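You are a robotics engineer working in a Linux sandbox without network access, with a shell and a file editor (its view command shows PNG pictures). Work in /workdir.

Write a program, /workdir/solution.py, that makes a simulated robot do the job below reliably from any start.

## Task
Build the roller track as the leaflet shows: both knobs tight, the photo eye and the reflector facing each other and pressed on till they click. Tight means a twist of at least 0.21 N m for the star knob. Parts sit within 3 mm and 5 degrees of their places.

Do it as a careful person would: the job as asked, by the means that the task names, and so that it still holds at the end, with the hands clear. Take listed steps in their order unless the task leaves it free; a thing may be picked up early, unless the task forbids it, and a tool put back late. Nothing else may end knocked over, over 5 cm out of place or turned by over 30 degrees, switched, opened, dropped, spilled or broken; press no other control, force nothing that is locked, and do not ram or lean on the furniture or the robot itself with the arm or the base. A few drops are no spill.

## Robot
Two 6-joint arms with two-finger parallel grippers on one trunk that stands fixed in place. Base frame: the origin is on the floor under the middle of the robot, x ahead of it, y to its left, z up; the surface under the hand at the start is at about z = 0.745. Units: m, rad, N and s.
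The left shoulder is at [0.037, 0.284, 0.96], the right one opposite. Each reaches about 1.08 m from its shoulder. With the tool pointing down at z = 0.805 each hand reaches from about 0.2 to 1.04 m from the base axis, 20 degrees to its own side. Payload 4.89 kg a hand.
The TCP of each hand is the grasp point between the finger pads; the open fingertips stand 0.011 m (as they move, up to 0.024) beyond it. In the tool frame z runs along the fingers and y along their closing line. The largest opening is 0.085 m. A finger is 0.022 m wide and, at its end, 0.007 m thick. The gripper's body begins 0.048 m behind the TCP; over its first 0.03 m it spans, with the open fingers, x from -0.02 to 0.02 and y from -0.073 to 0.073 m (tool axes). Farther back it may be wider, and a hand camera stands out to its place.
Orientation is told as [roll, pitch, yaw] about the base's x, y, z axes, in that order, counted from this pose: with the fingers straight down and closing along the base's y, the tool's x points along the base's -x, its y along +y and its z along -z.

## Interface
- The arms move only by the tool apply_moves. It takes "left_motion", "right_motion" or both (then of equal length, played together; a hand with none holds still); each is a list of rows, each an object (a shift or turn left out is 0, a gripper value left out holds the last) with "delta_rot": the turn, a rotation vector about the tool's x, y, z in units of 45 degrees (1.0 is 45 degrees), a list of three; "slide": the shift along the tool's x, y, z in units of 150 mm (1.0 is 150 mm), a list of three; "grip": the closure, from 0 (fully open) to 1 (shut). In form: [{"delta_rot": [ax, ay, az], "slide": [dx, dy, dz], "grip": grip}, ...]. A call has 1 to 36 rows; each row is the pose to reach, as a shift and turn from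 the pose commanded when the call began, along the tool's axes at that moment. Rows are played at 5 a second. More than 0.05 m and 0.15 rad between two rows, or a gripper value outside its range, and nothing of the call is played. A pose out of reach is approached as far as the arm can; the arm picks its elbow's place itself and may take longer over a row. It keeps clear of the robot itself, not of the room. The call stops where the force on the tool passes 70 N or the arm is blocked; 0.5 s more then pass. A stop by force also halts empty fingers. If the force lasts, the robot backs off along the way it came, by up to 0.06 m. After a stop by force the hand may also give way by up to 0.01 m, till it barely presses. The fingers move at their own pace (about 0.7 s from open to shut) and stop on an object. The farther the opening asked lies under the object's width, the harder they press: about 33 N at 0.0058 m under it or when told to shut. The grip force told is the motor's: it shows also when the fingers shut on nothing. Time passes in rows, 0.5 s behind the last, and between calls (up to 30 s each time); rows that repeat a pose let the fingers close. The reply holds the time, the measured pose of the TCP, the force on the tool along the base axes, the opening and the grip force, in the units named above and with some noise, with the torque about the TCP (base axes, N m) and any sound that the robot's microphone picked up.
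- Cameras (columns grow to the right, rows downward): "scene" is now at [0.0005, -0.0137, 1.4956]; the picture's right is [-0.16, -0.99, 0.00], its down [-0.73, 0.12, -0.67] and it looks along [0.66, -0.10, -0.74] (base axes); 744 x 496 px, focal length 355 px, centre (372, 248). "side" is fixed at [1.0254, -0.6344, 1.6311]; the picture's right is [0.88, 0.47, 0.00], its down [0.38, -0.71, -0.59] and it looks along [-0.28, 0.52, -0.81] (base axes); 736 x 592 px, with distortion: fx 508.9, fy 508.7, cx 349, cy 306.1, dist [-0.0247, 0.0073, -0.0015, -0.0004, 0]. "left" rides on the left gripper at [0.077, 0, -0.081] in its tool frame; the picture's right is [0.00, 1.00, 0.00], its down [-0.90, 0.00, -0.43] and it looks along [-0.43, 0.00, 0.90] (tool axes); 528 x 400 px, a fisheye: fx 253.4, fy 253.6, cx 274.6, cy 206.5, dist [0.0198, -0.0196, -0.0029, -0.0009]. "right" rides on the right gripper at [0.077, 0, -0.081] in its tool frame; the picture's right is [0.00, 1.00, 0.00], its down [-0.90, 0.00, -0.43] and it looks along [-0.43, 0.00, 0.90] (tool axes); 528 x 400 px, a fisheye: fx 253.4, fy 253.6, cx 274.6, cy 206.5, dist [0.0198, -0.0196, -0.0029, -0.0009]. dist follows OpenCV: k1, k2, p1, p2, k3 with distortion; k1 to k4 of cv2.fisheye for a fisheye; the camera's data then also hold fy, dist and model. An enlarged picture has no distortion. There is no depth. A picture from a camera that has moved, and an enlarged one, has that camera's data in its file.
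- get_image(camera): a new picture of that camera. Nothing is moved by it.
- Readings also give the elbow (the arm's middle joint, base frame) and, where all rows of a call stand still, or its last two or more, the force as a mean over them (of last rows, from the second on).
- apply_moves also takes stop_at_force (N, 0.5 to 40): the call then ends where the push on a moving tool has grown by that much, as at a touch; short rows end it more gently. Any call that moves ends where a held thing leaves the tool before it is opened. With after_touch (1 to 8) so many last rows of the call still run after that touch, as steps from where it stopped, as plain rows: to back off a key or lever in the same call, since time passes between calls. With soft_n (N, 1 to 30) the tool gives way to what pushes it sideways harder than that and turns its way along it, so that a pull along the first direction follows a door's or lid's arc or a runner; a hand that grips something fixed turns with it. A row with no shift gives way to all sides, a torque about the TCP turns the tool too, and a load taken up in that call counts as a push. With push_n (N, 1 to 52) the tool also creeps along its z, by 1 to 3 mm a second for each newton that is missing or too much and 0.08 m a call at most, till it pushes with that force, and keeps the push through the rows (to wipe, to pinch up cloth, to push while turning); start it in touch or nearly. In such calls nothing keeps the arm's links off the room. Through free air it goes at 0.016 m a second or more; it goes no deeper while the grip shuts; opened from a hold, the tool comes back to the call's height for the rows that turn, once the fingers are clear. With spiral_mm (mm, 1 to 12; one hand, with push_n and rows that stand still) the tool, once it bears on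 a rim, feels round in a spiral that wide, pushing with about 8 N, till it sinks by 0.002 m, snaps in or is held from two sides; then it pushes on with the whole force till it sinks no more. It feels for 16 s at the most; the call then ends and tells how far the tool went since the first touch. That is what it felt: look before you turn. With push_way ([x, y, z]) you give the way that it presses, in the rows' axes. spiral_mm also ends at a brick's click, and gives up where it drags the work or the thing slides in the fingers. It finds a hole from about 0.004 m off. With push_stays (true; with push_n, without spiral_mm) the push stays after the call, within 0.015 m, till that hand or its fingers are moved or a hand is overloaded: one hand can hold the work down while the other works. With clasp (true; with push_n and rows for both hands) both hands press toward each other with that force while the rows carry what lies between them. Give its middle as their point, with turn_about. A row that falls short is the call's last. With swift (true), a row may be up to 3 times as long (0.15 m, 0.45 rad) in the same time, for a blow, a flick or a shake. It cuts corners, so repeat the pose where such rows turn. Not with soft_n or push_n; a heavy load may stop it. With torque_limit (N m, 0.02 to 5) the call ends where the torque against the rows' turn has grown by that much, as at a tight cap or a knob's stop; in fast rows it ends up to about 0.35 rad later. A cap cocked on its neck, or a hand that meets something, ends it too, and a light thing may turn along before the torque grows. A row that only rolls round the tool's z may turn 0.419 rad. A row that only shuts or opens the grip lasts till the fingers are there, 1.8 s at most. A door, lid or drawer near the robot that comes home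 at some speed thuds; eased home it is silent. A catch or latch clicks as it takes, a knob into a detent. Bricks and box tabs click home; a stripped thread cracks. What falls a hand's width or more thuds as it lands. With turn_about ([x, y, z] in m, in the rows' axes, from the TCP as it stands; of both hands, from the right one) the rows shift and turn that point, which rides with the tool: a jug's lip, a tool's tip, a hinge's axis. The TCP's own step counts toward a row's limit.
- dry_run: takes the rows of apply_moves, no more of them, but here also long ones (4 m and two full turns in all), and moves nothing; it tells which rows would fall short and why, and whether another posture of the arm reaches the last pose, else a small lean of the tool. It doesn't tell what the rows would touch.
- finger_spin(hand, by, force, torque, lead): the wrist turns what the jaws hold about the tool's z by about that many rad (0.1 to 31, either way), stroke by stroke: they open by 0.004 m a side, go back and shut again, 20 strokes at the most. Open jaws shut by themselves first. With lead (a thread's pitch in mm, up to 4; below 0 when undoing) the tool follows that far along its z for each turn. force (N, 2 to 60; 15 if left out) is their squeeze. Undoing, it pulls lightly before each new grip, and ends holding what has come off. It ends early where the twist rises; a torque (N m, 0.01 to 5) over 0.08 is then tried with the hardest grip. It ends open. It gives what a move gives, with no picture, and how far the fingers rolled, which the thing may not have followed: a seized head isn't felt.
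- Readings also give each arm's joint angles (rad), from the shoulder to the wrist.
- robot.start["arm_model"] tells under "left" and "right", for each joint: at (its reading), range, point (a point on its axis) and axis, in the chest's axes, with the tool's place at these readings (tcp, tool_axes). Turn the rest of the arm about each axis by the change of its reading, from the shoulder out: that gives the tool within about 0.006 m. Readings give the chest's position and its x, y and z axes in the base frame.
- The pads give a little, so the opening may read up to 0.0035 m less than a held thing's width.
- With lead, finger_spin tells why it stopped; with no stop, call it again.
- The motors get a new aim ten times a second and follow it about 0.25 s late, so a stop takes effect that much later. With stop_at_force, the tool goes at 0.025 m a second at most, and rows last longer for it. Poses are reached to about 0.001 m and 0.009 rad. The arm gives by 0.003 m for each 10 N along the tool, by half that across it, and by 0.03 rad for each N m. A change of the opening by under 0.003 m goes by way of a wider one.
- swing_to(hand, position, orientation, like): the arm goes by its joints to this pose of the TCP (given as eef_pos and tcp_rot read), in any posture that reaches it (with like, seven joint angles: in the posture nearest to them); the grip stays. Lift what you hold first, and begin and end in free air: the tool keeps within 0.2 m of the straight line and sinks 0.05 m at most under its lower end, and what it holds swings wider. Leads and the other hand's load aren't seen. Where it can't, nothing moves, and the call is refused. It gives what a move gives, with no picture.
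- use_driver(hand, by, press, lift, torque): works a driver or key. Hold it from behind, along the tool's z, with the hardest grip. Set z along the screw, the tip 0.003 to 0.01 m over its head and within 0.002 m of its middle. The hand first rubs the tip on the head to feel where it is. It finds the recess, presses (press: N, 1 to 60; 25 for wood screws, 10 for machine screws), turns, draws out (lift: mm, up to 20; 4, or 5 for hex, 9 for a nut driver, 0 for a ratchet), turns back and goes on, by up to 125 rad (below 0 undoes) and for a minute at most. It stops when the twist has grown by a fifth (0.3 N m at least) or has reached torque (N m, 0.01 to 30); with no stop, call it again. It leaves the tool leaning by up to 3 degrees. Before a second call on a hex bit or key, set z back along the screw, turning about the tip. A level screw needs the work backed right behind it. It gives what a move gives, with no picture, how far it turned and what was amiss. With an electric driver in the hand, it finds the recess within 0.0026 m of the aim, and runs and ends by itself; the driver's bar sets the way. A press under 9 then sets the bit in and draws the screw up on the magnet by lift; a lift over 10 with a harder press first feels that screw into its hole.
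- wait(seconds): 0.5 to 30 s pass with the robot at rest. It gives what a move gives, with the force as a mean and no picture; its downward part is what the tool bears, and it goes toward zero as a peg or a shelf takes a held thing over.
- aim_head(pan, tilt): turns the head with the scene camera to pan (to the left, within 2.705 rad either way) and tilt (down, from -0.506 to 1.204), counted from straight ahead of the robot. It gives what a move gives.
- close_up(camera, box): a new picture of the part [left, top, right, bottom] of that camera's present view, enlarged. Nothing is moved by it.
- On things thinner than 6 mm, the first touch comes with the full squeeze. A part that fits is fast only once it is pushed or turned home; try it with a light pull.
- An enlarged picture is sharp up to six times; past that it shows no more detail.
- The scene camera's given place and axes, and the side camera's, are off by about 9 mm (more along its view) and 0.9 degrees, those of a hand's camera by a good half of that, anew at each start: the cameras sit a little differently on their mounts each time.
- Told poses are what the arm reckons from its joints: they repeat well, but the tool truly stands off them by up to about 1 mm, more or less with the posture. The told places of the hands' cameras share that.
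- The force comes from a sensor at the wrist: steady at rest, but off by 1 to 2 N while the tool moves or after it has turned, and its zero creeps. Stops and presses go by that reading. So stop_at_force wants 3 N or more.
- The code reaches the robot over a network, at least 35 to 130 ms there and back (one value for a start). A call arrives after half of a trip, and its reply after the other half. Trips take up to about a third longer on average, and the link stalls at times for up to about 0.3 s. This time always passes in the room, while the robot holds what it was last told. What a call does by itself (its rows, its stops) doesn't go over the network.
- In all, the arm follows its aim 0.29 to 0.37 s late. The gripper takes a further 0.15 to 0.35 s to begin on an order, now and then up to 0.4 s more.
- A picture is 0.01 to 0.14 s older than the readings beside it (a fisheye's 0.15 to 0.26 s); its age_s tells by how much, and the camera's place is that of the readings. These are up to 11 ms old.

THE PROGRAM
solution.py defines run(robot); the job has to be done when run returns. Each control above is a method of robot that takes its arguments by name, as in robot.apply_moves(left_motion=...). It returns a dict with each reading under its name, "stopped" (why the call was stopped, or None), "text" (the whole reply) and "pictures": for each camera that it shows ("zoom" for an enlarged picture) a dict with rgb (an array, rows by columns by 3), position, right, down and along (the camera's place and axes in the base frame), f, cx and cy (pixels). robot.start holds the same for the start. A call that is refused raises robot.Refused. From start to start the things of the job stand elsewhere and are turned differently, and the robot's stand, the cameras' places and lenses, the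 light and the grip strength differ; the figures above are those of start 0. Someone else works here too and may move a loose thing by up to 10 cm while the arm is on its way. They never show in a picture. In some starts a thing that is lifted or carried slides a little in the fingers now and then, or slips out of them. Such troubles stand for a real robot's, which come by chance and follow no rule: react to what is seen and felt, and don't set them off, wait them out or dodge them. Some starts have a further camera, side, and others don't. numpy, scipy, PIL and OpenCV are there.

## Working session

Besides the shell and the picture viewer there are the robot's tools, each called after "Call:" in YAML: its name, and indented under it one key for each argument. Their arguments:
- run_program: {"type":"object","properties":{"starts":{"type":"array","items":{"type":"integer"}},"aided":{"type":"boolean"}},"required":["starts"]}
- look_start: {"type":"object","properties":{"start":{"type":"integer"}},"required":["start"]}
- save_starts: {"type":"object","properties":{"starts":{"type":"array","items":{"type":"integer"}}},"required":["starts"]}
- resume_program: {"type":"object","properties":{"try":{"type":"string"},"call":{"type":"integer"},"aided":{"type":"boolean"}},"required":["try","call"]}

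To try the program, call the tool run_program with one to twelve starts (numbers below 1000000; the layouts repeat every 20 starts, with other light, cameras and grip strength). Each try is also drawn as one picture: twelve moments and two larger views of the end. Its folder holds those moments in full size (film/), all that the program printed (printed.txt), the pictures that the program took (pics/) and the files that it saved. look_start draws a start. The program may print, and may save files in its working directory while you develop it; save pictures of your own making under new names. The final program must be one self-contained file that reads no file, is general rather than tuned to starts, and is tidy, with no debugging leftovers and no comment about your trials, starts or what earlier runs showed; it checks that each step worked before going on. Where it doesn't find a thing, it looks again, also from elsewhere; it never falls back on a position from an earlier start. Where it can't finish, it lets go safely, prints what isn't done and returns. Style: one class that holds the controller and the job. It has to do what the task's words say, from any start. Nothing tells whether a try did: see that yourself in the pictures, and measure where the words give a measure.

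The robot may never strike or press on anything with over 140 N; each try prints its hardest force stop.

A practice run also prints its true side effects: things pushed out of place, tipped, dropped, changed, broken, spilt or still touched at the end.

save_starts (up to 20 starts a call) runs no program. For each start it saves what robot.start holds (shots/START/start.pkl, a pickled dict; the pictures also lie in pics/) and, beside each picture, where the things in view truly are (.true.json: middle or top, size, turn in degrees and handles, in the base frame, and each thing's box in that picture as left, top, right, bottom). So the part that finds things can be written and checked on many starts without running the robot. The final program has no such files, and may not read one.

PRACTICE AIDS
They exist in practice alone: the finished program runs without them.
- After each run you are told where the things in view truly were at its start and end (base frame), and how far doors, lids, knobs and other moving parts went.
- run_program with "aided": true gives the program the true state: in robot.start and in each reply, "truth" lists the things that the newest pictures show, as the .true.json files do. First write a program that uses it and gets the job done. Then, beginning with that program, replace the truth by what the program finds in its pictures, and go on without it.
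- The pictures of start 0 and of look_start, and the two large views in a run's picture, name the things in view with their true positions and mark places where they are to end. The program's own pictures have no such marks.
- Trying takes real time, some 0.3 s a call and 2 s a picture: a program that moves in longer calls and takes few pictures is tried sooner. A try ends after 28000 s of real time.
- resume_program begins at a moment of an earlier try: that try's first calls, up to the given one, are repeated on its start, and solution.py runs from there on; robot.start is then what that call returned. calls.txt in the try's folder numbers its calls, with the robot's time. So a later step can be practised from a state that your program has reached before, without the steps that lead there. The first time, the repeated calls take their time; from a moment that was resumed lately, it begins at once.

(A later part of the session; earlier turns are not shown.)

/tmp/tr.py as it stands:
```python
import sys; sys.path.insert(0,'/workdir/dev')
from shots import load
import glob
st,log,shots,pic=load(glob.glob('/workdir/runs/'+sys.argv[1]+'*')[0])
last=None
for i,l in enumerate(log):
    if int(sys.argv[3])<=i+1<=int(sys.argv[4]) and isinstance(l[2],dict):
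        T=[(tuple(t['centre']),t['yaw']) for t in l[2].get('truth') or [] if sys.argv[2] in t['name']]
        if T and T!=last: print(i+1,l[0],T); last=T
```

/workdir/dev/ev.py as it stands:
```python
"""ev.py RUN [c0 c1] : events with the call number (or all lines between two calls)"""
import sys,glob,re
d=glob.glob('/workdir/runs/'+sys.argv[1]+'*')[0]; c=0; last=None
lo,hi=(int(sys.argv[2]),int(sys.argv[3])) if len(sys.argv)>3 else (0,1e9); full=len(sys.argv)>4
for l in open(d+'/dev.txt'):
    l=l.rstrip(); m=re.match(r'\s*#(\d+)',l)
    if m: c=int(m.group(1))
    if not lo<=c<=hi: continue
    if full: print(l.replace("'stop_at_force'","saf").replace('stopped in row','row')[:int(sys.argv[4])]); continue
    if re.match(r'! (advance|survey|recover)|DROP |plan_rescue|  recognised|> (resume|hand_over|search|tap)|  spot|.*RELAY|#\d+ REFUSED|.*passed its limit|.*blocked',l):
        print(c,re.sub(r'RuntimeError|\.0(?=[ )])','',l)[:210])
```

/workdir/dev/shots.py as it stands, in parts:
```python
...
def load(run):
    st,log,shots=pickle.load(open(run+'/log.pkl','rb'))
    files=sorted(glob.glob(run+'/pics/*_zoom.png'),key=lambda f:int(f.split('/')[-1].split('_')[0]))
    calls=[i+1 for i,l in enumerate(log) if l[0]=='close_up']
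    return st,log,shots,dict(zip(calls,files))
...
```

Call:
run_program:
  starts: [121,126,102,104,105,107,108]
  aided: true

```text
start 121: the program ran to its end; ended at 1501 s after 353 calls; force stops 0; side effects: none; picture: runs/027_start121/film.png
truly, at the start (base frame, m): track bed middle [0.494, -0.109, 0.788], turned 9.0 degrees; side frame middle [0.69, -0.458, 0.762], turned 165.0 degrees; guide rail middle [0.619, -0.299, 0.754], turned 0.0 degrees; side frame middle [0.668, -0.247, 0.762], turned 0.0 degrees; guide rail middle [0.662, -0.369, 0.754], turned -6.0 degrees; conveyor roller middle [0.628, 0.061, 0.757], turned 37.0 degrees; conveyor roller middle [0.553, 0.451, 0.757], turned 71.0 degrees; conveyor roller middle [0.454, 0.1, 0.757], turned 53.0 degrees; conveyor roller middle [0.441, 0.166, 0.757], turned -81.0 degrees; conveyor roller middle [0.813, 0.168, 0.76], turned 9.0 degrees; end stop middle [0.771, -0.058, 0.771], turned -147.0 degrees; star knob middle [0.799, 0.075, 0.753], turned 160.0 degrees; star knob middle [0.738, 0.076, 0.753], turned -42.0 degrees; photo eye middle [0.535, 0.164, 0.76], turned -31.0 degrees; reflector middle [0.957, 0.275, 0.76], turned 127.0 degrees; roller cradle middle [0.686, 0.258, 0.755], turned -90.0 degrees
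truly, at the end (base frame, m): track bed middle [0.494, -0.109, 0.788], turned 9.0 degrees; side frame middle [0.69, -0.458, 0.762], turned 165.0 degrees; guide rail middle [0.622, -0.281, 0.754], turned -4.0 degrees; side frame middle [0.664, -0.254, 0.753], turned -3.0 degrees; guide rail middle [0.662, -0.369, 0.754], turned -6.0 degrees; conveyor roller middle [0.628, 0.061, 0.757], turned 37.0 degrees; conveyor roller middle [0.553, 0.451, 0.757], turned 71.0 degrees; conveyor roller middle [0.454, 0.1, 0.757], turned 53.0 degrees; conveyor roller middle [0.441, 0.166, 0.757], turned -81.0 degrees; conveyor roller middle [0.813, 0.168, 0.76], turned 9.0 degrees; end stop middle [0.771, -0.058, 0.771], turned -147.0 degrees; star knob middle [0.799, 0.075, 0.753], turned 160.0 degrees; star knob middle [0.738, 0.076, 0.753], turned -42.0 degrees; photo eye middle [0.535, 0.164, 0.76], turned -31.0 degrees; reflector middle [0.957, 0.275, 0.76], turned 127.0 degrees; fuse box middle [0.561, -0.815, 0.748], turned -88.0 degrees
frame: it slipped out of the fingers
frame: the fingers met something
frame: the fingers met something
frame: the fingers met something
frame: the frame is not between the fingers
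frame: the frame is not between the fingers
frame: the frame is not between the fingers
frame: the fingers met something
Not done: frame, frame, roller, roller, roller, roller, roller, stop, rail, rail, knob, knob, eye, reflector

start 126: the program ran to its end; ended at 1139 s after 290 calls; force stops 0; side effects: none; picture: runs/027_start126/film.png
truly, at the start (base frame, m): track bed middle [0.536, 0.061, 0.788], turned 81.0 degrees; side frame middle [0.598, -0.152, 0.762], turned 1.0 degrees; guide rail middle [0.694, -0.258, 0.754], turned 0.0 degrees; side frame middle [0.585, -0.201, 0.762], turned -2.0 degrees; guide rail middle [0.655, -0.367, 0.754], turned 171.0 degrees; conveyor roller middle [0.318, 0.264, 0.757], turned -154.0 degrees; conveyor roller middle [0.739, 0.392, 0.757], turned 115.0 degrees; conveyor roller middle [0.586, 0.308, 0.763], turned 0.0 degrees; conveyor roller middle [0.638, 0.308, 0.763], turned 0.0 degrees; conveyor roller middle [0.725, 0.277, 0.757], turned 180.0 degrees; end stop middle [0.708, 0.062, 0.771], turned 44.0 degrees; star knob middle [0.726, -0.03, 0.753], turned 53.0 degrees; star knob middle [0.688, -0.102, 0.753], turned 158.0 degrees; photo eye middle [0.39, 0.207, 0.76], turned -153.0 degrees; reflector middle [0.671, 0.208, 0.76], turned 15.0 degrees; roller cradle middle [0.586, 0.308, 0.755], turned -90.0 degrees
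truly, at the end (base frame, m): track bed middle [0.536, 0.061, 0.788], turned 81.0 degrees; side frame middle [0.582, 0.053, 0.78], turned -99.0 degrees; guide rail middle [0.581, 0.053, 0.806], turned -99.0 degrees; side frame middle [0.49, 0.068, 0.78], turned -99.0 degrees; guide rail middle [0.49, 0.068, 0.806], turned 81.0 degrees; conveyor roller middle [0.526, -0.002, 0.791], turned -99.0 degrees; conveyor roller middle [0.519, -0.044, 0.791], turned -99.0 degrees; conveyor roller middle [0.539, 0.081, 0.791], turned 81.0 degrees; conveyor roller middle [0.533, 0.039, 0.791], turned 81.0 degrees; conveyor roller middle [0.545, 0.122, 0.791], turned -99.0 degrees; end stop middle [0.553, 0.164, 0.789], turned 81.0 degrees; star knob middle [0.602, 0.18, 0.823], turned 97.0 degrees; star knob middle [0.512, 0.195, 0.823], turned -151.0 degrees; photo eye middle [0.558, -0.072, 0.83], turned 81.0 degrees; reflector middle [0.471, -0.058, 0.83], turned 81.0 degrees; fuse box middle [0.461, -0.765, 0.748], turned -88.0 degrees

start 102: the program ran to its end; ended at 1355 s after 348 calls; force stops 0; side effects: none; picture: runs/027_start102/film.png
truly, at the start (base frame, m): track bed middle [0.43, 0.034, 0.788], turned 7.0 degrees; side frame middle [0.58, -0.128, 0.762], turned 6.0 degrees; guide rail middle [0.556, -0.233, 0.754], turned 3.0 degrees; side frame middle [0.621, -0.187, 0.762], turned 1.0 degrees; guide rail middle [0.58, -0.383, 0.754], turned 170.0 degrees; conveyor roller middle [0.41, 0.186, 0.757], turned -177.0 degrees; conveyor roller middle [0.277, 0.412, 0.757], turned 153.0 degrees; conveyor roller middle [0.586, 0.308, 0.763], turned 0.0 degrees; conveyor roller middle [0.523, 0.459, 0.757], turned -101.0 degrees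; conveyor roller middle [0.69, 0.308, 0.763], turned 0.0 degrees; end stop middle [0.627, 0.158, 0.771], turned -106.0 degrees; star knob middle [0.755, 0.331, 0.753], turned 17.0 degrees; star knob middle [0.65, 0.021, 0.753], turned -143.0 degrees; photo eye middle [0.638, -0.05, 0.76], turned -109.0 degrees; reflector middle [0.737, 0.152, 0.76], turned -28.0 degrees; roller cradle middle [0.586, 0.308, 0.755], turned -90.0 degrees
truly, at the end (base frame, m): track bed middle [0.43, 0.035, 0.788], turned 7.0 degrees; side frame middle [0.436, -0.011, 0.78], turned -173.0 degrees; guide rail middle [0.425, 0.08, 0.806], turned -173.0 degrees; side frame middle [0.425, 0.08, 0.78], turned -173.0 degrees; guide rail middle [0.436, -0.011, 0.806], turned 7.0 degrees; conveyor roller middle [0.327, 0.022, 0.791], turned -173.0 degrees; conveyor roller middle [0.494, 0.042, 0.791], turned -172.0 degrees; conveyor roller middle [0.452, 0.037, 0.791], turned 7.0 degrees; conveyor roller middle [0.368, 0.027, 0.791], turned -173.0 degrees; conveyor roller middle [0.41, 0.032, 0.791], turned 7.0 degrees; end stop middle [0.535, 0.048, 0.789], turned -173.0 degrees; star knob middle [0.552, 0.096, 0.823], turned -8.0 degrees; star knob middle [0.563, 0.005, 0.823], turned -49.0 degrees; photo eye middle [0.308, -0.024, 0.83], turned 7.0 degrees; reflector middle [0.298, 0.063, 0.83], turned 7.0 degrees; fuse box middle [0.461, -0.765, 0.748], turned -88.0 degrees
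roller: the roller is not between the fingers
rail: it slipped out of the fingers

start 104: the program ran to its end; ended at 1115 s after 281 calls; force stops 0; side effects: none; picture: runs/027_start104/film.png
truly, at the start (base frame, m): track bed middle [0.607, -0.04, 0.788], turned -92.0 degrees; side frame middle [0.707, -0.242, 0.762], turned 0.0 degrees; guide rail middle [0.707, -0.328, 0.754], turned -4.0 degrees; side frame middle [0.749, -0.279, 0.762], turned -2.0 degrees; guide rail middle [0.625, -0.388, 0.754], turned 2.0 degrees; conveyor roller middle [0.578, 0.35, 0.757], turned 12.0 degrees; conveyor roller middle [0.359, 0.026, 0.757], turned -120.0 degrees; conveyor roller middle [0.74, 0.061, 0.757], turned -160.0 degrees; conveyor roller middle [0.741, 0.198, 0.763], turned 0.0 degrees; conveyor roller middle [0.82, 0.214, 0.76], turned 85.0 degrees; end stop middle [0.793, -0.063, 0.771], turned 98.0 degrees; star knob middle [0.76, -0.127, 0.753], turned 24.0 degrees; star knob middle [0.652, -0.48, 0.753], turned -100.0 degrees; photo eye middle [0.734, 0.297, 0.76], turned 18.0 degrees; reflector middle [0.464, 0.028, 0.76], turned -119.0 degrees; roller cradle middle [0.689, 0.198, 0.755], turned -90.0 degrees
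truly, at the end (base frame, m): track bed middle [0.607, -0.04, 0.788], turned -92.0 degrees; side frame middle [0.653, -0.042, 0.78], turned 88.0 degrees; guide rail middle [0.653, -0.041, 0.806], turned 88.0 degrees; side frame middle [0.561, -0.038, 0.78], turned 88.0 degrees; guide rail middle [0.561, -0.039, 0.806], turned 88.0 degrees; conveyor roller middle [0.608, -0.019, 0.791], turned -92.0 degrees; conveyor roller middle [0.61, 0.065, 0.791], turned 88.0 degrees; conveyor roller middle [0.609, 0.023, 0.791], turned 88.0 degrees; conveyor roller middle [0.606, -0.061, 0.791], turned -92.0 degrees; conveyor roller middle [0.605, -0.103, 0.791], turned -92.0 degrees; end stop middle [0.604, -0.145, 0.789], turned 88.0 degrees; star knob middle [0.649, -0.169, 0.823], turned -106.0 degrees; star knob middle [0.557, -0.166, 0.823], turned 134.0 degrees; photo eye middle [0.568, 0.089, 0.83], turned -92.0 degrees; reflector middle [0.656, 0.086, 0.83], turned -91.0 degrees; fuse box middle [0.561, -0.865, 0.748], turned -88.0 degrees

start 105: the program ran to its end; ended at 1160 s after 303 calls; force stops 0; side effects: none; picture: runs/027_start105/film.png
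truly, at the start (base frame, m): track bed middle [0.64, 0.041, 0.788], turned 89.0 degrees; side frame middle [0.701, -0.135, 0.762], turned 0.0 degrees; guide rail middle [0.603, -0.167, 0.754], turned 180.0 degrees; side frame middle [0.709, -0.273, 0.762], turned 160.0 degrees; guide rail middle [0.706, -0.394, 0.754], turned -4.0 degrees; conveyor roller middle [0.546, 0.311, 0.757], turned -2.0 degrees; conveyor roller middle [0.421, 0.14, 0.757], turned -144.0 degrees; conveyor roller middle [0.447, 0.326, 0.757], turned 161.0 degrees; conveyor roller middle [0.867, 0.406, 0.757], turned 99.0 degrees; conveyor roller middle [0.652, 0.232, 0.757], turned -94.0 degrees; end stop middle [0.766, 0.178, 0.771], turned 21.0 degrees; star knob middle [0.842, 0.218, 0.753], turned -84.0 degrees; star knob middle [0.795, 0.069, 0.753], turned -139.0 degrees; photo eye middle [0.82, -0.088, 0.76], turned 29.0 degrees; reflector middle [0.812, 0.0, 0.76], turned -172.0 degrees; roller cradle middle [0.686, 0.308, 0.755], turned -90.0 degrees
truly, at the end (base frame, m): track bed middle [0.64, 0.041, 0.788], turned 89.0 degrees; side frame middle [0.594, 0.041, 0.78], turned -91.0 degrees; guide rail middle [0.685, 0.04, 0.806], turned 89.0 degrees; side frame middle [0.686, 0.039, 0.78], turned 89.0 degrees; guide rail middle [0.594, 0.042, 0.806], turned -91.0 degrees; conveyor roller middle [0.641, 0.061, 0.791], turned 89.0 degrees; conveyor roller middle [0.639, -0.023, 0.791], turned -91.0 degrees; conveyor roller middle [0.638, -0.065, 0.791], turned -91.0 degrees; conveyor roller middle [0.64, 0.019, 0.791], turned -91.0 degrees; conveyor roller middle [0.642, 0.103, 0.791], turned 89.0 degrees; end stop middle [0.643, 0.146, 0.789], turned 89.0 degrees; star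 knob middle [0.597, 0.17, 0.823], turned -31.0 degrees; star knob middle [0.689, 0.168, 0.823], turned -88.0 degrees; photo eye middle [0.68, -0.088, 0.83], turned 89.0 degrees; reflector middle [0.592, -0.086, 0.83], turned 89.0 degrees; fuse box middle [0.561, -0.765, 0.748], turned -88.0 degrees

start 107: the program ran to its end; ended at 1389 s after 352 calls; force stops 0; side effects: none; picture: runs/027_start107/film.png
truly, at the start (base frame, m): track bed middle [0.457, -0.025, 0.788], turned -159.0 degrees; side frame middle [0.67, -0.189, 0.762], turned -2.0 degrees; guide rail middle [0.605, -0.282, 0.754], turned 5.0 degrees; side frame middle [0.576, -0.234, 0.762], turned -1.0 degrees; guide rail middle [0.62, -0.39, 0.754], turned 160.0 degrees; conveyor roller middle [0.559, 0.131, 0.757], turned -101.0 degrees; conveyor roller middle [0.307, 0.291, 0.757], turned -162.0 degrees; conveyor roller middle [0.586, 0.236, 0.761], turned 106.0 degrees; conveyor roller middle [0.644, 0.37, 0.757], turned 81.0 degrees; conveyor roller middle [0.739, 0.257, 0.763], turned 0.0 degrees; end stop middle [0.702, 0.09, 0.771], turned 84.0 degrees; star knob middle [0.674, -0.086, 0.753], turned -107.0 degrees; star knob middle [0.787, -0.058, 0.753], turned 83.0 degrees; photo eye middle [0.806, 0.293, 0.76], turned -90.0 degrees; reflector middle [0.679, 0.155, 0.76], turned -1.0 degrees; roller cradle middle [0.635, 0.257, 0.755], turned -90.0 degrees
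truly, at the end (base frame, m): track bed middle [0.456, -0.025, 0.788], turned -159.0 degrees; side frame middle [0.473, -0.068, 0.78], turned 21.0 degrees; guide rail middle [0.441, 0.018, 0.806], turned 21.0 degrees; side frame middle [0.44, 0.018, 0.78], turned 21.0 degrees; guide rail middle [0.472, -0.068, 0.806], turned -159.0 degrees; conveyor roller middle [0.516, -0.003, 0.791], turned -159.0 degrees; conveyor roller middle [0.437, -0.033, 0.791], turned -159.0 degrees; conveyor roller middle [0.398, -0.048, 0.791], turned -159.0 degrees; conveyor roller middle [0.555, 0.012, 0.791], turned -159.0 degrees; conveyor roller middle [0.476, -0.018, 0.791], turned 20.0 degrees; end stop middle [0.358, -0.063, 0.789], turned -159.0 degrees; star knob middle [0.32, -0.027, 0.823], turned 53.0 degrees; star knob middle [0.353, -0.113, 0.823], turned -46.0 degrees; photo eye middle [0.561, 0.061, 0.83], turned -159.0 degrees; reflector middle [0.592, -0.021, 0.83], turned -160.0 degrees; fuse box middle [0.511, -0.815, 0.748], turned -88.0 degrees
roller: it slipped out of the fingers
roller: it slipped out of the fingers

start 108: the program ran to its end; ended at 1076 s after 256 calls; force stops 0; side effects: none; picture: runs/027_start108/film.png
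truly, at the start (base frame, m): track bed middle [0.558, -0.026, 0.788], turned -89.0 degrees; side frame middle [0.594, -0.24, 0.762], turned 4.0 degrees; guide rail middle [0.656, -0.354, 0.754], turned -1.0 degrees; side frame middle [0.643, -0.291, 0.762], turned 4.0 degrees; guide rail middle [0.553, -0.472, 0.754], turned 154.0 degrees; conveyor roller middle [0.364, 0.19, 0.757], turned 59.0 degrees; conveyor roller middle [0.534, 0.208, 0.763], turned 0.0 degrees; conveyor roller middle [0.471, 0.38, 0.757], turned 152.0 degrees; conveyor roller middle [0.638, 0.208, 0.763], turned 0.0 degrees; conveyor roller middle [0.721, -0.028, 0.757], turned -171.0 degrees; end stop middle [0.395, -0.084, 0.771], turned 159.0 degrees; star knob middle [0.67, 0.014, 0.753], turned 21.0 degrees; star knob middle [0.733, -0.182, 0.753], turned -87.0 degrees; photo eye middle [0.691, 0.092, 0.76], turned -136.0 degrees; reflector middle [0.745, 0.138, 0.76], turned -22.0 degrees; roller cradle middle [0.586, 0.208, 0.755], turned -90.0 degrees
truly, at the end (base frame, m): track bed middle [0.558, -0.026, 0.788], turned -89.0 degrees; side frame middle [0.604, -0.026, 0.78], turned 91.0 degrees; guide rail middle [0.512, -0.027, 0.806], turned 91.0 degrees; side frame middle [0.512, -0.028, 0.78], turned 91.0 degrees; guide rail middle [0.604, -0.026, 0.806], turned -89.0 degrees; conveyor roller middle [0.558, 0.037, 0.791], turned -89.0 degrees; conveyor roller middle [0.56, -0.09, 0.791], turned -89.0 degrees; conveyor roller middle [0.559, -0.005, 0.791], turned 91.0 degrees; conveyor roller middle [0.559, -0.048, 0.791], turned -89.0 degrees; conveyor roller middle [0.558, 0.079, 0.791], turned 91.0 degrees; end stop middle [0.559, -0.132, 0.789], turned 91.0 degrees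; star knob middle [0.606, -0.153, 0.823], turned -107.0 degrees; star knob middle [0.514, -0.155, 0.823], turned 148.0 degrees; photo eye middle [0.512, 0.101, 0.83], turned -90.0 degrees; reflector middle [0.6, 0.102, 0.83], turned -90.0 degrees; fuse box middle [0.461, -0.865, 0.748], turned -88.0 degrees
```

```bash
cd /workdir; python3 dev/ev.py 027_start121 | sed -n 1,70p; python3 /tmp/tr.py 027_start121 "side frame" 48 353 | cut -c1-160| head -20; python3 /tmp/tr.py 027_start121 "guide rail" 48 353 | cut -c1-160 | head
```

```text
49   recognised reflector cpu 53 ('(956.4 273.2 743.8)(-0.78 0.55 37.48)', 'up', '(-0.01 -0.01 1.00)', 'e0.68 c0.96 m1.10 n1161') TRUE (957 275 760) yaw 127 tilt 0
58 ! advance ('it slipped out of the fingers')
88   recognised rail cpu 12 ('(618 -310.6 745.6)(0.12 0.00 3.89)', 'up', '(-0.00 0.00 1.00)', 'e0.72 c1.00 m1.23 n1576') TRUE (619 -309 754) yaw 4 tilt 0
88 > search  frame 1 t=342
97   recognised frame cpu 21 ('(660.8 -258.3 753.7)(89.52 -0.29 -0.19)', 'up', '(0.00 1.00 0.01)', 'e0.74 c1.00 m1.33 n2132') TRUE (661 -274 753) yaw 0 tilt 90
97 plan_rescue frame right (620.7 -274.9 780.9)(0.48 179.93 -0.75) w34 o39 c1.15 up [0. 0. 1.] handed onward
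101 ! advance ('the fingers met something')
124 > search  frame 1 t=474
135   recognised frame cpu 19 ('(660.7 -258.3 753.6)(-0.41 -126.47 127.86)', 'up', '(-0.00 -1.00 0.01)', 'e0.73 c1.00 m1.31 n2070') TRUE (661 -274 753) yaw 0 tilt 90
135 plan_rescue frame right (620.6 -274.8 780.8)(0.47 179.92 -0.99) w34 o39 c2.47 up [0. 0. 1.] handed onward
139 ! advance ('the fingers met something')
159 > search  frame 1 t=615
168   recognised frame cpu 21 ('(661.2 -258.8 754.1)(-0.46 -126.27 128.10)', 'up', '(-0.00 -1.00 0.01)', 'e0.72 c1.00 m1.27 n2087') TRUE (661 -274 753) yaw 0 tilt 90
177   recognised frame cpu 23 ('(660.7 -258.4 753.4)(89.67 -0.23 -0.23)', 'up', '(-0.00 1.00 0.01)', 'e0.74 c1.00 m1.32 n2100') TRUE (661 -274 753) yaw 0 tilt 90
177 plan_rescue frame right (620.6 -275 780.6)(-0.46 -179.99 0.51) w34 o39 c2.78 up [0. 0. 1.] handed onward
181 ! advance ('the fingers met something')
206 > search  frame 1 t=812
216   recognised frame cpu 22 ('(660.6 -258.3 753.4)(89.70 -0.27 -0.21)', 'up', '(0.00 1.00 0.01)', 'e0.74 c1.00 m1.33 n2099') TRUE (661 -274 753) yaw 0 tilt 90
216 plan_rescue frame left (620.5 -275 780.6)(0.48 179.96 -0.48) w34 o39 c3.21 up [0. 1. 0.]
224 ! advance ('the frame is not between the fingers')
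244 > search  frame 1 t=973
252   recognised frame cpu 19 ('(660.5 -267.7 753.8)(89.90 3.52 3.54)', 'up', '(0.00 1.00 0.00)', 'e0.76 c1.00 m1.28 n1868') TRUE (662 -283 753) yaw 5 tilt 90
252 plan_rescue frame right (622 -287.7 780.8)(-7.06 179.85 -0.08) w34 o48 c4.13 up [0. 0. 1.] handed onward
257 ! advance ('the frame is not between the fingers')
284   recognised rail cpu 15 ('(619.4 -301.3 746)(-0.08 -0.00 179.00)', 'up', '(-0.00 -0.00 1.00)', 'e0.75 c1.00 m1.28 n1576') TRUE (620 -300 754) yaw -1 tilt 0
284 > search  frame 1 t=1153
293   recognised frame cpu 31 ('(662.6 -255.8 754.5)(-1.31 -126.01 127.75)', 'up', '(-0.00 -1.00 0.01)', 'e0.71 c1.00 m1.24 n2135') TRUE (663 -271 753) yaw -1 tilt 90
302   recognised frame cpu 22 ('(662.3 -255.3 753.9)(-1.21 -126.92 126.70)', 'up', '(-0.00 -1.00 -0.00)', 'e0.73 c1.00 m1.24 n2161') TRUE (663 -271 753) yaw -1 tilt 90
302 plan_rescue frame right (661.9 -272.3 780.9)(1.59 179.91 0.15) w34 o48 c4.77 up [ 0. -1.  0.]
307 ! advance ('the frame is not between the fingers')
334   recognised rail cpu 15 ('(621.3 -281.9 745.2)(-0.14 -0.35 175.83)', 'up', '(-0.00 -0.00 1.00)', 'e0.71 c1.00 m1.28 n1589') TRUE (622 -281 754) yaw -4 tilt 0
334 > search  frame 1 t=1396
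343   recognised frame cpu 31 ('(663.9 -238.4 753.6)(-3.21 -125.53 126.15)', 'up', '(-0.00 -1.00 0.00)', 'e0.73 c1.00 m1.28 n2032') TRUE (664 -254 753) yaw -3 tilt 90
343 plan_rescue frame right (623.1 -253.3 780.7)(4.52 179.90 -0.45) w34 o48 c3.88 up [0. 0. 1.] handed onward
347 ! advance ('the fingers met something')
48 close_up [((0.69, -0.458, 0.762), 165.0), ((0.668, -0.247, 0.762), 0.0)]
57 apply_moves [((0.69, -0.458, 0.762), 165.0), ((0.668, -0.247, 0.791), 0.0)]
58 apply_moves [((0.69, -0.458, 0.762), 165.0), ((0.661, -0.274, 0.753), 0.0)]
224 apply_moves [((0.69, -0.458, 0.762), 165.0), ((0.662, -0.283, 0.753), 5.0)]
257 apply_moves [((0.69, -0.458, 0.762), 165.0), ((0.663, -0.271, 0.753), -1.0)]
307 apply_moves [((0.69, -0.458, 0.762), 165.0), ((0.664, -0.254, 0.753), -3.0)]
48 close_up [((0.619, -0.299, 0.754), 0.0), ((0.662, -0.369, 0.754), -6.0)]
58 apply_moves [((0.619, -0.309, 0.754), 4.0), ((0.662, -0.369, 0.754), -6.0)]
181 apply_moves [((0.619, -0.31, 0.754), 4.0), ((0.662, -0.369, 0.754), -6.0)]
224 apply_moves [((0.62, -0.314, 0.754), 4.0), ((0.662, -0.369, 0.754), -6.0)]
257 apply_moves [((0.62, -0.295, 0.754), -1.0), ((0.662, -0.369, 0.754), -6.0)]
258 apply_moves [((0.62, -0.3, 0.754), -1.0), ((0.662, -0.369, 0.754), -6.0)]
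307 apply_moves [((0.622, -0.277, 0.754), -3.0), ((0.662, -0.369, 0.754), -6.0)]
308 apply_moves [((0.622, -0.281, 0.754), -4.0), ((0.662, -0.369, 0.754), -6.0)]
```

View /workdir/runs/027_start121/film.png

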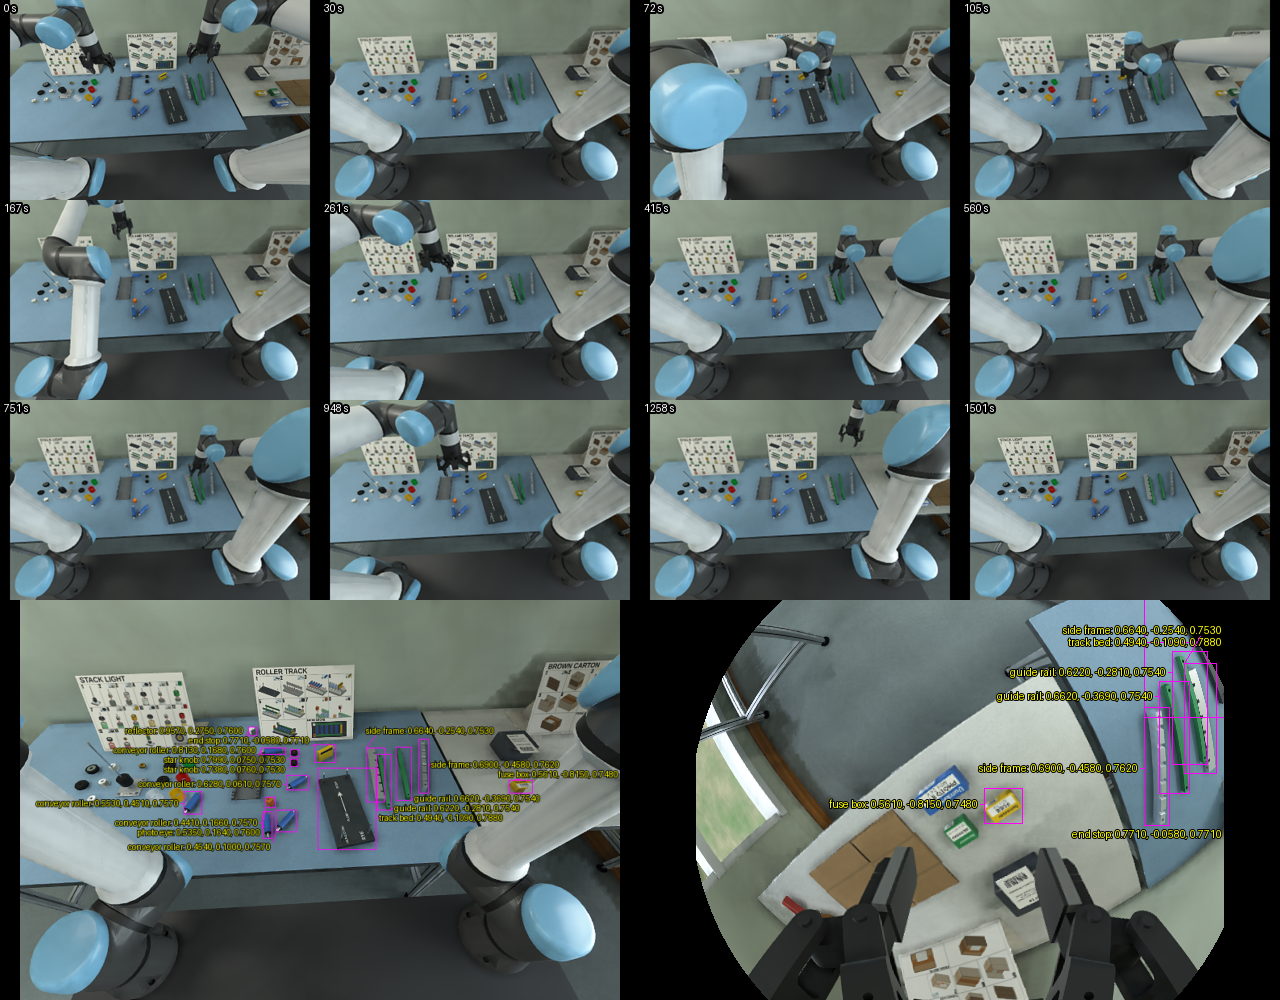

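```bash
cd /workdir; ls dev; cat dev/build.py; cat dev/trace.py; for f in dev/x_*.py; do echo "== $f"; wc -l $f; done; cat dev/x_drop2.py
```

```text
aided.py
base.py
build.py
collect.py
data.py
ev.py
exp1.py
final_023.py
first.py
geo.py
ins.py
mont.py
off.py
plans.py
rec.py
recb.py
shots.py
smoke.py
sol_013.py
src_013
src_017
src_019
src_022
src_026
sv0.py
trace.py
vis0.py
x_drop.py
x_drop2.py
x_jam.py
x_knob.py
x_wrist.py
"""build.py final | dev [extra.py ...]"""
import sys,glob
src=''.join(open(f).read() for f in sorted(glob.glob('/workdir/src/*.py')))
if sys.argv[1]!='final':
    src+=open('/workdir/dev/trace.py').read().replace('#EXTRA#',''.join(open('/workdir/dev/'+f).read() for f in sys.argv[2:]))
compile(src,'solution.py','exec'); open('/workdir/solution.py','w').write(src); print(len(src.split('\n')),'lines')


# ---------------------------------------------------------------- dev wrapper (not in the final file)
import pickle as _pk, time as _tm, re as _re, traceback as _tb
_OUT = None
def _say(*a):
    print(*a, file=_OUT, flush=True)
def _f(v, n=1): return '(' + ' '.join('%.*f' % (n, x) for x in np.ravel(v)) + ')'
def _p6(T): return _f(T[:3, 3] * 1000) + _f(np.degrees(Rotation.from_matrix(T[:3, :3]).as_rotvec()), 2)
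class _Proxy:
    def __init__(s, robot):
        s.r = robot; s.start = robot.start; s.Refused = robot.Refused; s.log = []; s.t = None; s.truth = robot.start.get('truth')
    def __getattr__(s, name):
        def call(**kw):
            try: r = getattr(s.r, name)(**kw)
            except s.Refused as e:
                s.log.append((name, kw, str(e))); _say('#%d REFUSED' % len(s.log), name, e); raise
            q = dict(r); q['pictures'] = {k: {a: b for a, b in p.items() if a != 'rgb'} for k, p in (r.get('pictures') or {}).items()}
            s.log.append((name, kw, q))
            if r.get('truth'): s.truth = r['truth']
            h = s.t.hand
            if h and h + '_eef_pos' in r:
                opts = {k: v for k, v in kw.items() if 'motion' not in k and k != 'hand'}
                extra = [l for l in r['text'].split('\n') if not _re.match(r'(left|right)[_ ]|chest|head|time_s', l)]
                p = np.array(r[h + '_eef_pos']) * 1000 - (0, 0, 745)
                _say('  #%d' % len(s.log), h[0], '' if name == 'apply_moves' else name, opts or '', _f(p), 'F' + _f(r[h + '_force']), 'T' + _f(r[h + '_wrist_torque'], 2),
                     'o%.1f g%.0f' % (r[h + '_opening'] * 1000, r[h + '_grip_force']), ' | '.join(extra).replace("the force on the tool changed by as much as was asked; the commanded pose now lies on the row's line, as far along as the tool got", 'FORCE')[:400])
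            return r
        return call
import copy as _cp
class _Dev(RollerTrack):
    shots = []
    states = []
    quiet = 0
    def snap(s, tag, *a):
        keep = {k: getattr(s, k) for k in ('mount', 'table_tint', 'steps', 'holds', 'hand', 'bed', 'room', 'clutter', 'loose', 'failures', 'aim', 'surveys', 'told_mount', 'foreign', 'trail')}
        keep['table'] = None if s.table is None else np.packbits(s.table)
        s.states.append((tag, len(s.robot.log), _pk.dumps((keep, a)), s.robot.truth))
    def find(s, *a, **k):
        s.quiet += 1
        try: return super().find(*a, **k)
        finally: s.quiet -= 1
    def recognise(s, views, kind, point, expected=None):
        s.snap('recognise', kind, point, expected); s.quiet += 1; c0 = _tm.process_time()
        try: r = super().recognise(views, kind, point, expected)
        finally: s.quiet -= 1
        _say('  recognised', kind, 'cpu %.0f' % (_tm.process_time() - c0), r and (_p6(r.pose), 'up', _f(r.pose[2, :3], 2), 'e%.2f c%.2f m%.2f n%d' % (r.edge, r.colour, r.merit, r.count)), s.true(kind, point))
        if r: s.overlay(kind, r)
        return r
    def true(s, kind, point):
        T = [x for x in s.robot.truth or () if kind in x['name'] and 'cradle' not in x['name']]
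        if not T: return ''
        x = min(T, key=lambda x: np.linalg.norm(np.array(x['centre']) - point))
        return 'TRUE %s yaw %s tilt %s' % (_f(np.array(x['centre']) * 1000), x['yaw'], x.get('tilt'))
    def free_spot(s):
        s.snap('free_spot'); s.quiet += 1; c0 = _tm.process_time()
        try: r = super().free_spot()
        finally: s.quiet -= 1
        _say('  spot', _p6(r), 'cpu %.0f' % (_tm.process_time() - c0)); return r
    def plan(s, kind, *a):
        p = super().plan(kind, *a)
        if p and not s.quiet: _say('plan', kind, p.hand, _p6(p.thing.pose), _p6(p.grasp), 'o%.0f c%.2f' % (p.opening * 1000, p.cost), '' if p.onward else 'RELAY')
        return p
    def plan_rescue(s, thing):
        p = super().plan_rescue(thing)
        if p and not s.quiet: _say('plan_rescue', thing.kind, p.hand, _p6(thing.pose @ p.grasp), 'w%.0f o%.0f c%.2f' % (p.width * 1000, p.opening * 1000, p.cost), 'up', p.up, 'handed' * p.handed, 'onward' * bool(p.onward))
        return p
    def make_view(s, *a):
        v = super().make_view(*a); v.call = len(s.robot.log); return v
    def overlay(s, name, r):
        for q in r.sights: s.shots.append((q.view.call, name, s.project(q.view, s.carry(r.pose, q.points)).astype(np.float32), r.edge, r.colour))
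    def fit(s, views, shape, guess, spread, *a, **k):
        r = RollerTrack.fit(s, views, shape, guess, spread, *a, **k)
        name = ([n for n, v in s.shapes.items() if v is shape] + ['track'])[0]
        if s.quiet: return r
        if r is None: _say('    fit', name, None)
        else:
            _say('    fit', name, 'd' + _p6(np.linalg.inv(guess) @ r.pose), 'e%.2f c%.2f m%.2f n%d' % (r.edge, r.colour, r.merit, r.count))
            s.overlay(name, r)
        return r
def _traced(name):
    def method(s, *a, **k):
        _say('>', name, *[x if isinstance(x, (str, int, float)) else getattr(x, 'kind', '') for x in a], 't=%.0f' % s.reading['time_s'])
        if name in ('survey', 'check', 'advance', 'insert', 'rescue'): s.snap(name, *a)
        try:
            r = getattr(super(_Dev, s), name)(*a, **k)
            if name == 'lower': _say('< LEFT', s.held.kind, '%.1f' % r)
            if name == 'survey':
                _say('< bed', _p6(s.bed), [_p6(np.linalg.inv(s.told_mount) @ s.mount[h]) for h in SIDE], 'clutter', len(s.clutter))
                for t in s.loose: _say('<   ', t.kind, _p6(t.pose), 'STRAY' * bool(t.stray))
            return r
        except Exception as e:
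            _say('!', name, repr(e)); raise
    return method
for _n in ('survey', 'calibrate', 'approach', 'take', 'insert', 'lower', 'set_down', 'tighten', 'press_on', 'check', 'examine', 'rescue', 'resume', 'hand_over', 'search', 'recover', 'advance', 'audit', 'tap'):
    if hasattr(RollerTrack, _n): setattr(_Dev, _n, _traced(_n))
_MAIN = _Dev
#EXTRA#
def run(robot):
    global _OUT
    _OUT = open('dev.txt', 'w'); p = _Proxy(robot); t = _MAIN(p); p.t = t; t0 = _tm.time(); c0 = _tm.process_time()
    try: t.run()
    except Exception:
        _say(_tb.format_exc()); print('CRASH', _tb.format_exc()[-300:])
    import resource; _say('real %.0f s cpu %.0f s calls %d rss %d' % (_tm.time() - t0, _tm.process_time() - c0, len(p.log), resource.getrusage(0).ru_maxrss // 1024))
    st = dict(robot.start); st['pictures'] = {}
    _pk.dump((st, p.log, t.shots), open('log.pkl', 'wb')); _pk.dump(t.states, open('states.pkl', 'wb'))
== dev/x_drop.py
33 dev/x_drop.py
== dev/x_drop2.py
33 dev/x_drop2.py
== dev/x_jam.py
29 dev/x_jam.py
== dev/x_knob.py
6 dev/x_knob.py
== dev/x_wrist.py
16 dev/x_wrist.py
import os as _os
class _Exp(_Dev):
    """practice only: lets chosen parts fall during a carry, to exercise the recovery"""
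    PLAN = None
    def __init__(s, robot):
        super().__init__(robot)
        s.rng = np.random.default_rng(int(abs(robot.start['left_eef_pos'][0] * 1e4 + robot.start['right_eef_pos'][1] * 1e6 + robot.start['pictures']['scene']['position'][0] * 1e7)))
        s.drops = set(s.rng.choice(14, _DROPS, replace=False, p=np.array(_WEIGHTS) / sum(_WEIGHTS)).tolist()); s.armed = None
        _say('DROPS', s.drops)
    def insert(s, place):
        i = [k for k, st in enumerate(s.steps) if not st.done][0]
        if i in s.drops:
            s.drops.discard(i); s.armed = s.rng.choice(['carry', 'carry', 'over', 'low'], p=_WHERE)
        return super().insert(place)
    def play(s, way, opening=None, **o):
        if s.armed and s.held:
            kind = s.armed
            if kind == 'low' and 'stop_at_force' not in o: return super().play(way, opening, **o)
            s.armed = None
            n = len(way); k = {'carry': int(n * s.rng.uniform(0.3, 0.85)), 'over': n - 1, 'low': 0}[kind]
            first = max(0, k - 28)
            if first: super().play(way[:first], opening)
            part = np.array(way[first:k + 4]); hand = s.hand
            rows = [{"slide": (st[:3, 3] / 0.15).tolist(), "delta_rot": (Rotation.from_matrix(st[:3, :3]).as_rotvec() / (np.pi / 4)).tolist()} for st in np.linalg.inv(s.aim[hand]) @ part]
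            rows += [dict(rows[-1])] * 3
            for r in rows[max(0, k - first - 2):]: r['grip'] = float(np.clip(1 - (s.held.width + 0.012) / 0.085, 0, 1))
            _say('DROP', s.held.kind, kind, _p6(way[k]))
            s.reading = s.robot.apply_moves(**{hand + '_motion': rows}); s.aim[hand] = s.tool(hand)
            s.trail = way[k][:2, 3].copy(); s.holds[hand] = None
            raise RuntimeError('it slipped out of the fingers (practice)')
        return super().play(way, opening, **o)
_DROPS, _WEIGHTS, _WHERE = 4, [.3, .3, .01, .01, .01, .01, .01, 1.5, .7, .7, 1.5, 1.5, 5, 5], [.5, .45, .05, 0]
_MAIN = _Exp
```

```bash
cd /workdir; python3 dev/ev.py 027_start121 54 58 200; python3 dev/ev.py 027_start121 97 101 200; grep -h "^plan \|^plan_rescue" runs/02[0567]*/dev.txt | awk '{for(i=1;i<=NF;i++) if($i ~ /^c-?[0-9]/) {c=substr($i,2)+0; if(c>0.9) print $1,$2,$3,c,$NF}}' | sort | uniq -c | sort -k5 -n | tail -50; python3 - <<'E'
import pickle
S=pickle.load(open('/workdir/runs/027_start121/states.pkl','rb'))
print([(i,s[0],s[1]) for i,s in enumerate(S)][:14])
E
```

```text
  #54 l   (667.2 -247.1 128.1) F(-2.9 3.7 1.9) T(-0.34 -0.55 -0.16) o30.4 g0
  #55 l  {saf: 8} (667.1 -247.1 38.3) F(-0.2 -0.1 0.5) T(0.00 -0.01 -0.01) o30.4 g0
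  #56 l   (667.1 -247.1 38.4) F(-0.2 0.2 0.1) T(-0.05 -0.10 0.00) o16.0 g34
  #57 l  {saf: 10} (667.1 -247.3 67.6) F(0.2 -0.4 -4.5) T(0.06 0.03 -0.02) o16.0 g34
> insert  t=231
  #58 l   (569.7 -173.3 134.3) F(-0.1 0.1 -0.4) T(0.01 -0.03 -0.01) o0.0 g28 row 10 (left hand): the held thing left the tool; the commanded pose is now the measured one
! insert RuntimeError('it slipped out of the fingers')
! advance RuntimeError('it slipped out of the fingers')
> recover t=234
  #97 r   (731.3 -346.9 327.8) F(0.7 -1.3 -2.7) T(0.24 0.06 -0.03) o85.1 g0
  recognised frame cpu 21 ('(660.8 -258.3 753.7)(89.52 -0.29 -0.19)', 'up', '(0.00 1.00 0.01)', 'e0.74 c1.00 m1.33 n2132') TRUE (661.0 -274.0 753.0) yaw 0.0 tilt 90
< bed (494.3 -110.4 745.0)(-0.03 -0.00 9.31) ['(-0.6 2.1 -3.4)(-0.06 0.17 -0.41)', '(-2.4 1.2 10.3)(0.53 -0.47 -0.04)'] clutter 8
<    cradle (686.2 257.4 745.0)(-0.00 -0.03 89.99)
<    frame (689.5 -457.5 745.0)(0.05 0.06 164.79)
<    roller (553.3 450.7 757.9)(1.84 -0.34 160.96)
<    roller (628.4 61.4 758.4)(3.98 -2.01 125.90)
<    roller (813.8 167.9 758.6)(4.57 -4.15 99.47)
<    roller (440.5 165.7 757.2)(-0.30 4.41 8.58)
<    roller (453.0 100.0 758.5)(4.78 -1.74 142.34)
<    stop (770.6 -58.9 745.0)(-0.06 -0.11 122.71)
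<    rail (661.5 -368.3 745.0)(-0.02 -0.03 174.11)
<    knob (738.4 74.9 745.0)(-0.00 -0.00 -0.00)
<    knob (799.5 74.5 745.0)(-0.00 -0.00 0.00)
<    eye (534.1 161.5 745.0)(-0.01 -0.01 58.59)
<    reflector (956.0 273.1 745.0)(-0.01 0.00 37.55)
<    rail (618.0 -310.6 745.0)(0.00 0.00 3.89)
<    frame (660.8 -258.3 753.7)(89.52 -0.29 -0.19) STRAY
> advance frame t=384
> rescue frame t=384
plan_rescue frame right (620.7 -274.9 780.9)(0.48 179.93 -0.75) w34 o39 c1.15 up [0. 0. 1.] handed onward
> take   t=384
  #99 r   (619.6 -275.5 174.1) F(0.3 -0.7 0.0) T(0.11 0.02 0.00) o38.9 g0
  #100 r   (620.0 -275.6 125.7) F(0.0 -0.1 0.1) T(0.02 -0.01 0.00) o38.9 g0
  #101 r  {saf: 8} (620.0 -275.7 40.2) F(0.3 -0.5 1.7) T(0.09 0.06 -0.01) o39.2 g0 row 24 (right hand): FORCE
! take RuntimeError('the fingers met something')
! rescue RuntimeError('the fingers met something')
! advance RuntimeError('the fingers met something')
> recover t=422
      1 plan roller right 1.07 c1.07
      1 plan_rescue frame right 1.15 onward
      1 plan_rescue knob left 1.32 onward
      1 plan_rescue knob right 1.34 -1.]
      1 plan_rescue eye left 1.38 -0.]
      2 plan roller left 1.4 c1.40
      1 plan roller left 1.54 c1.54
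      1 plan roller left 1.79 c1.79
      1 plan roller left 1.87 c1.87
      1 plan roller left 2.09 c2.09
      1 plan roller left 2.14 RELAY
      1 plan_rescue frame right 2.47 onward
      1 plan_rescue frame right 2.78 onward
      1 plan_rescue frame left 3.21 0.]
      1 plan_rescue frame right 3.88 onward
      1 plan_rescue frame right 4.13 onward
      1 plan_rescue frame right 4.77 0.]
      1 plan_rescue eye left 7.52 onward
      1 plan_rescue eye left 7.53 onward
      1 plan_rescue eye left 7.58 onward
      1 plan_rescue eye right 7.66 onward
      1 plan_rescue eye left 7.68 onward
      1 plan_rescue eye right 7.68 onward
      1 plan_rescue eye left 8.14 onward
[(0, 'survey', 1), (1, 'recognise', 50), (2, 'advance', 50), (3, 'insert', 57), (4, 'survey', 60), (5, 'recognise', 89), (6, 'recognise', 98), (7, 'advance', 98), (8, 'rescue', 98), (9, 'survey', 103), (10, 'recognise', 136), (11, 'advance', 136), (12, 'rescue', 136), (13, 'survey', 141)]
```

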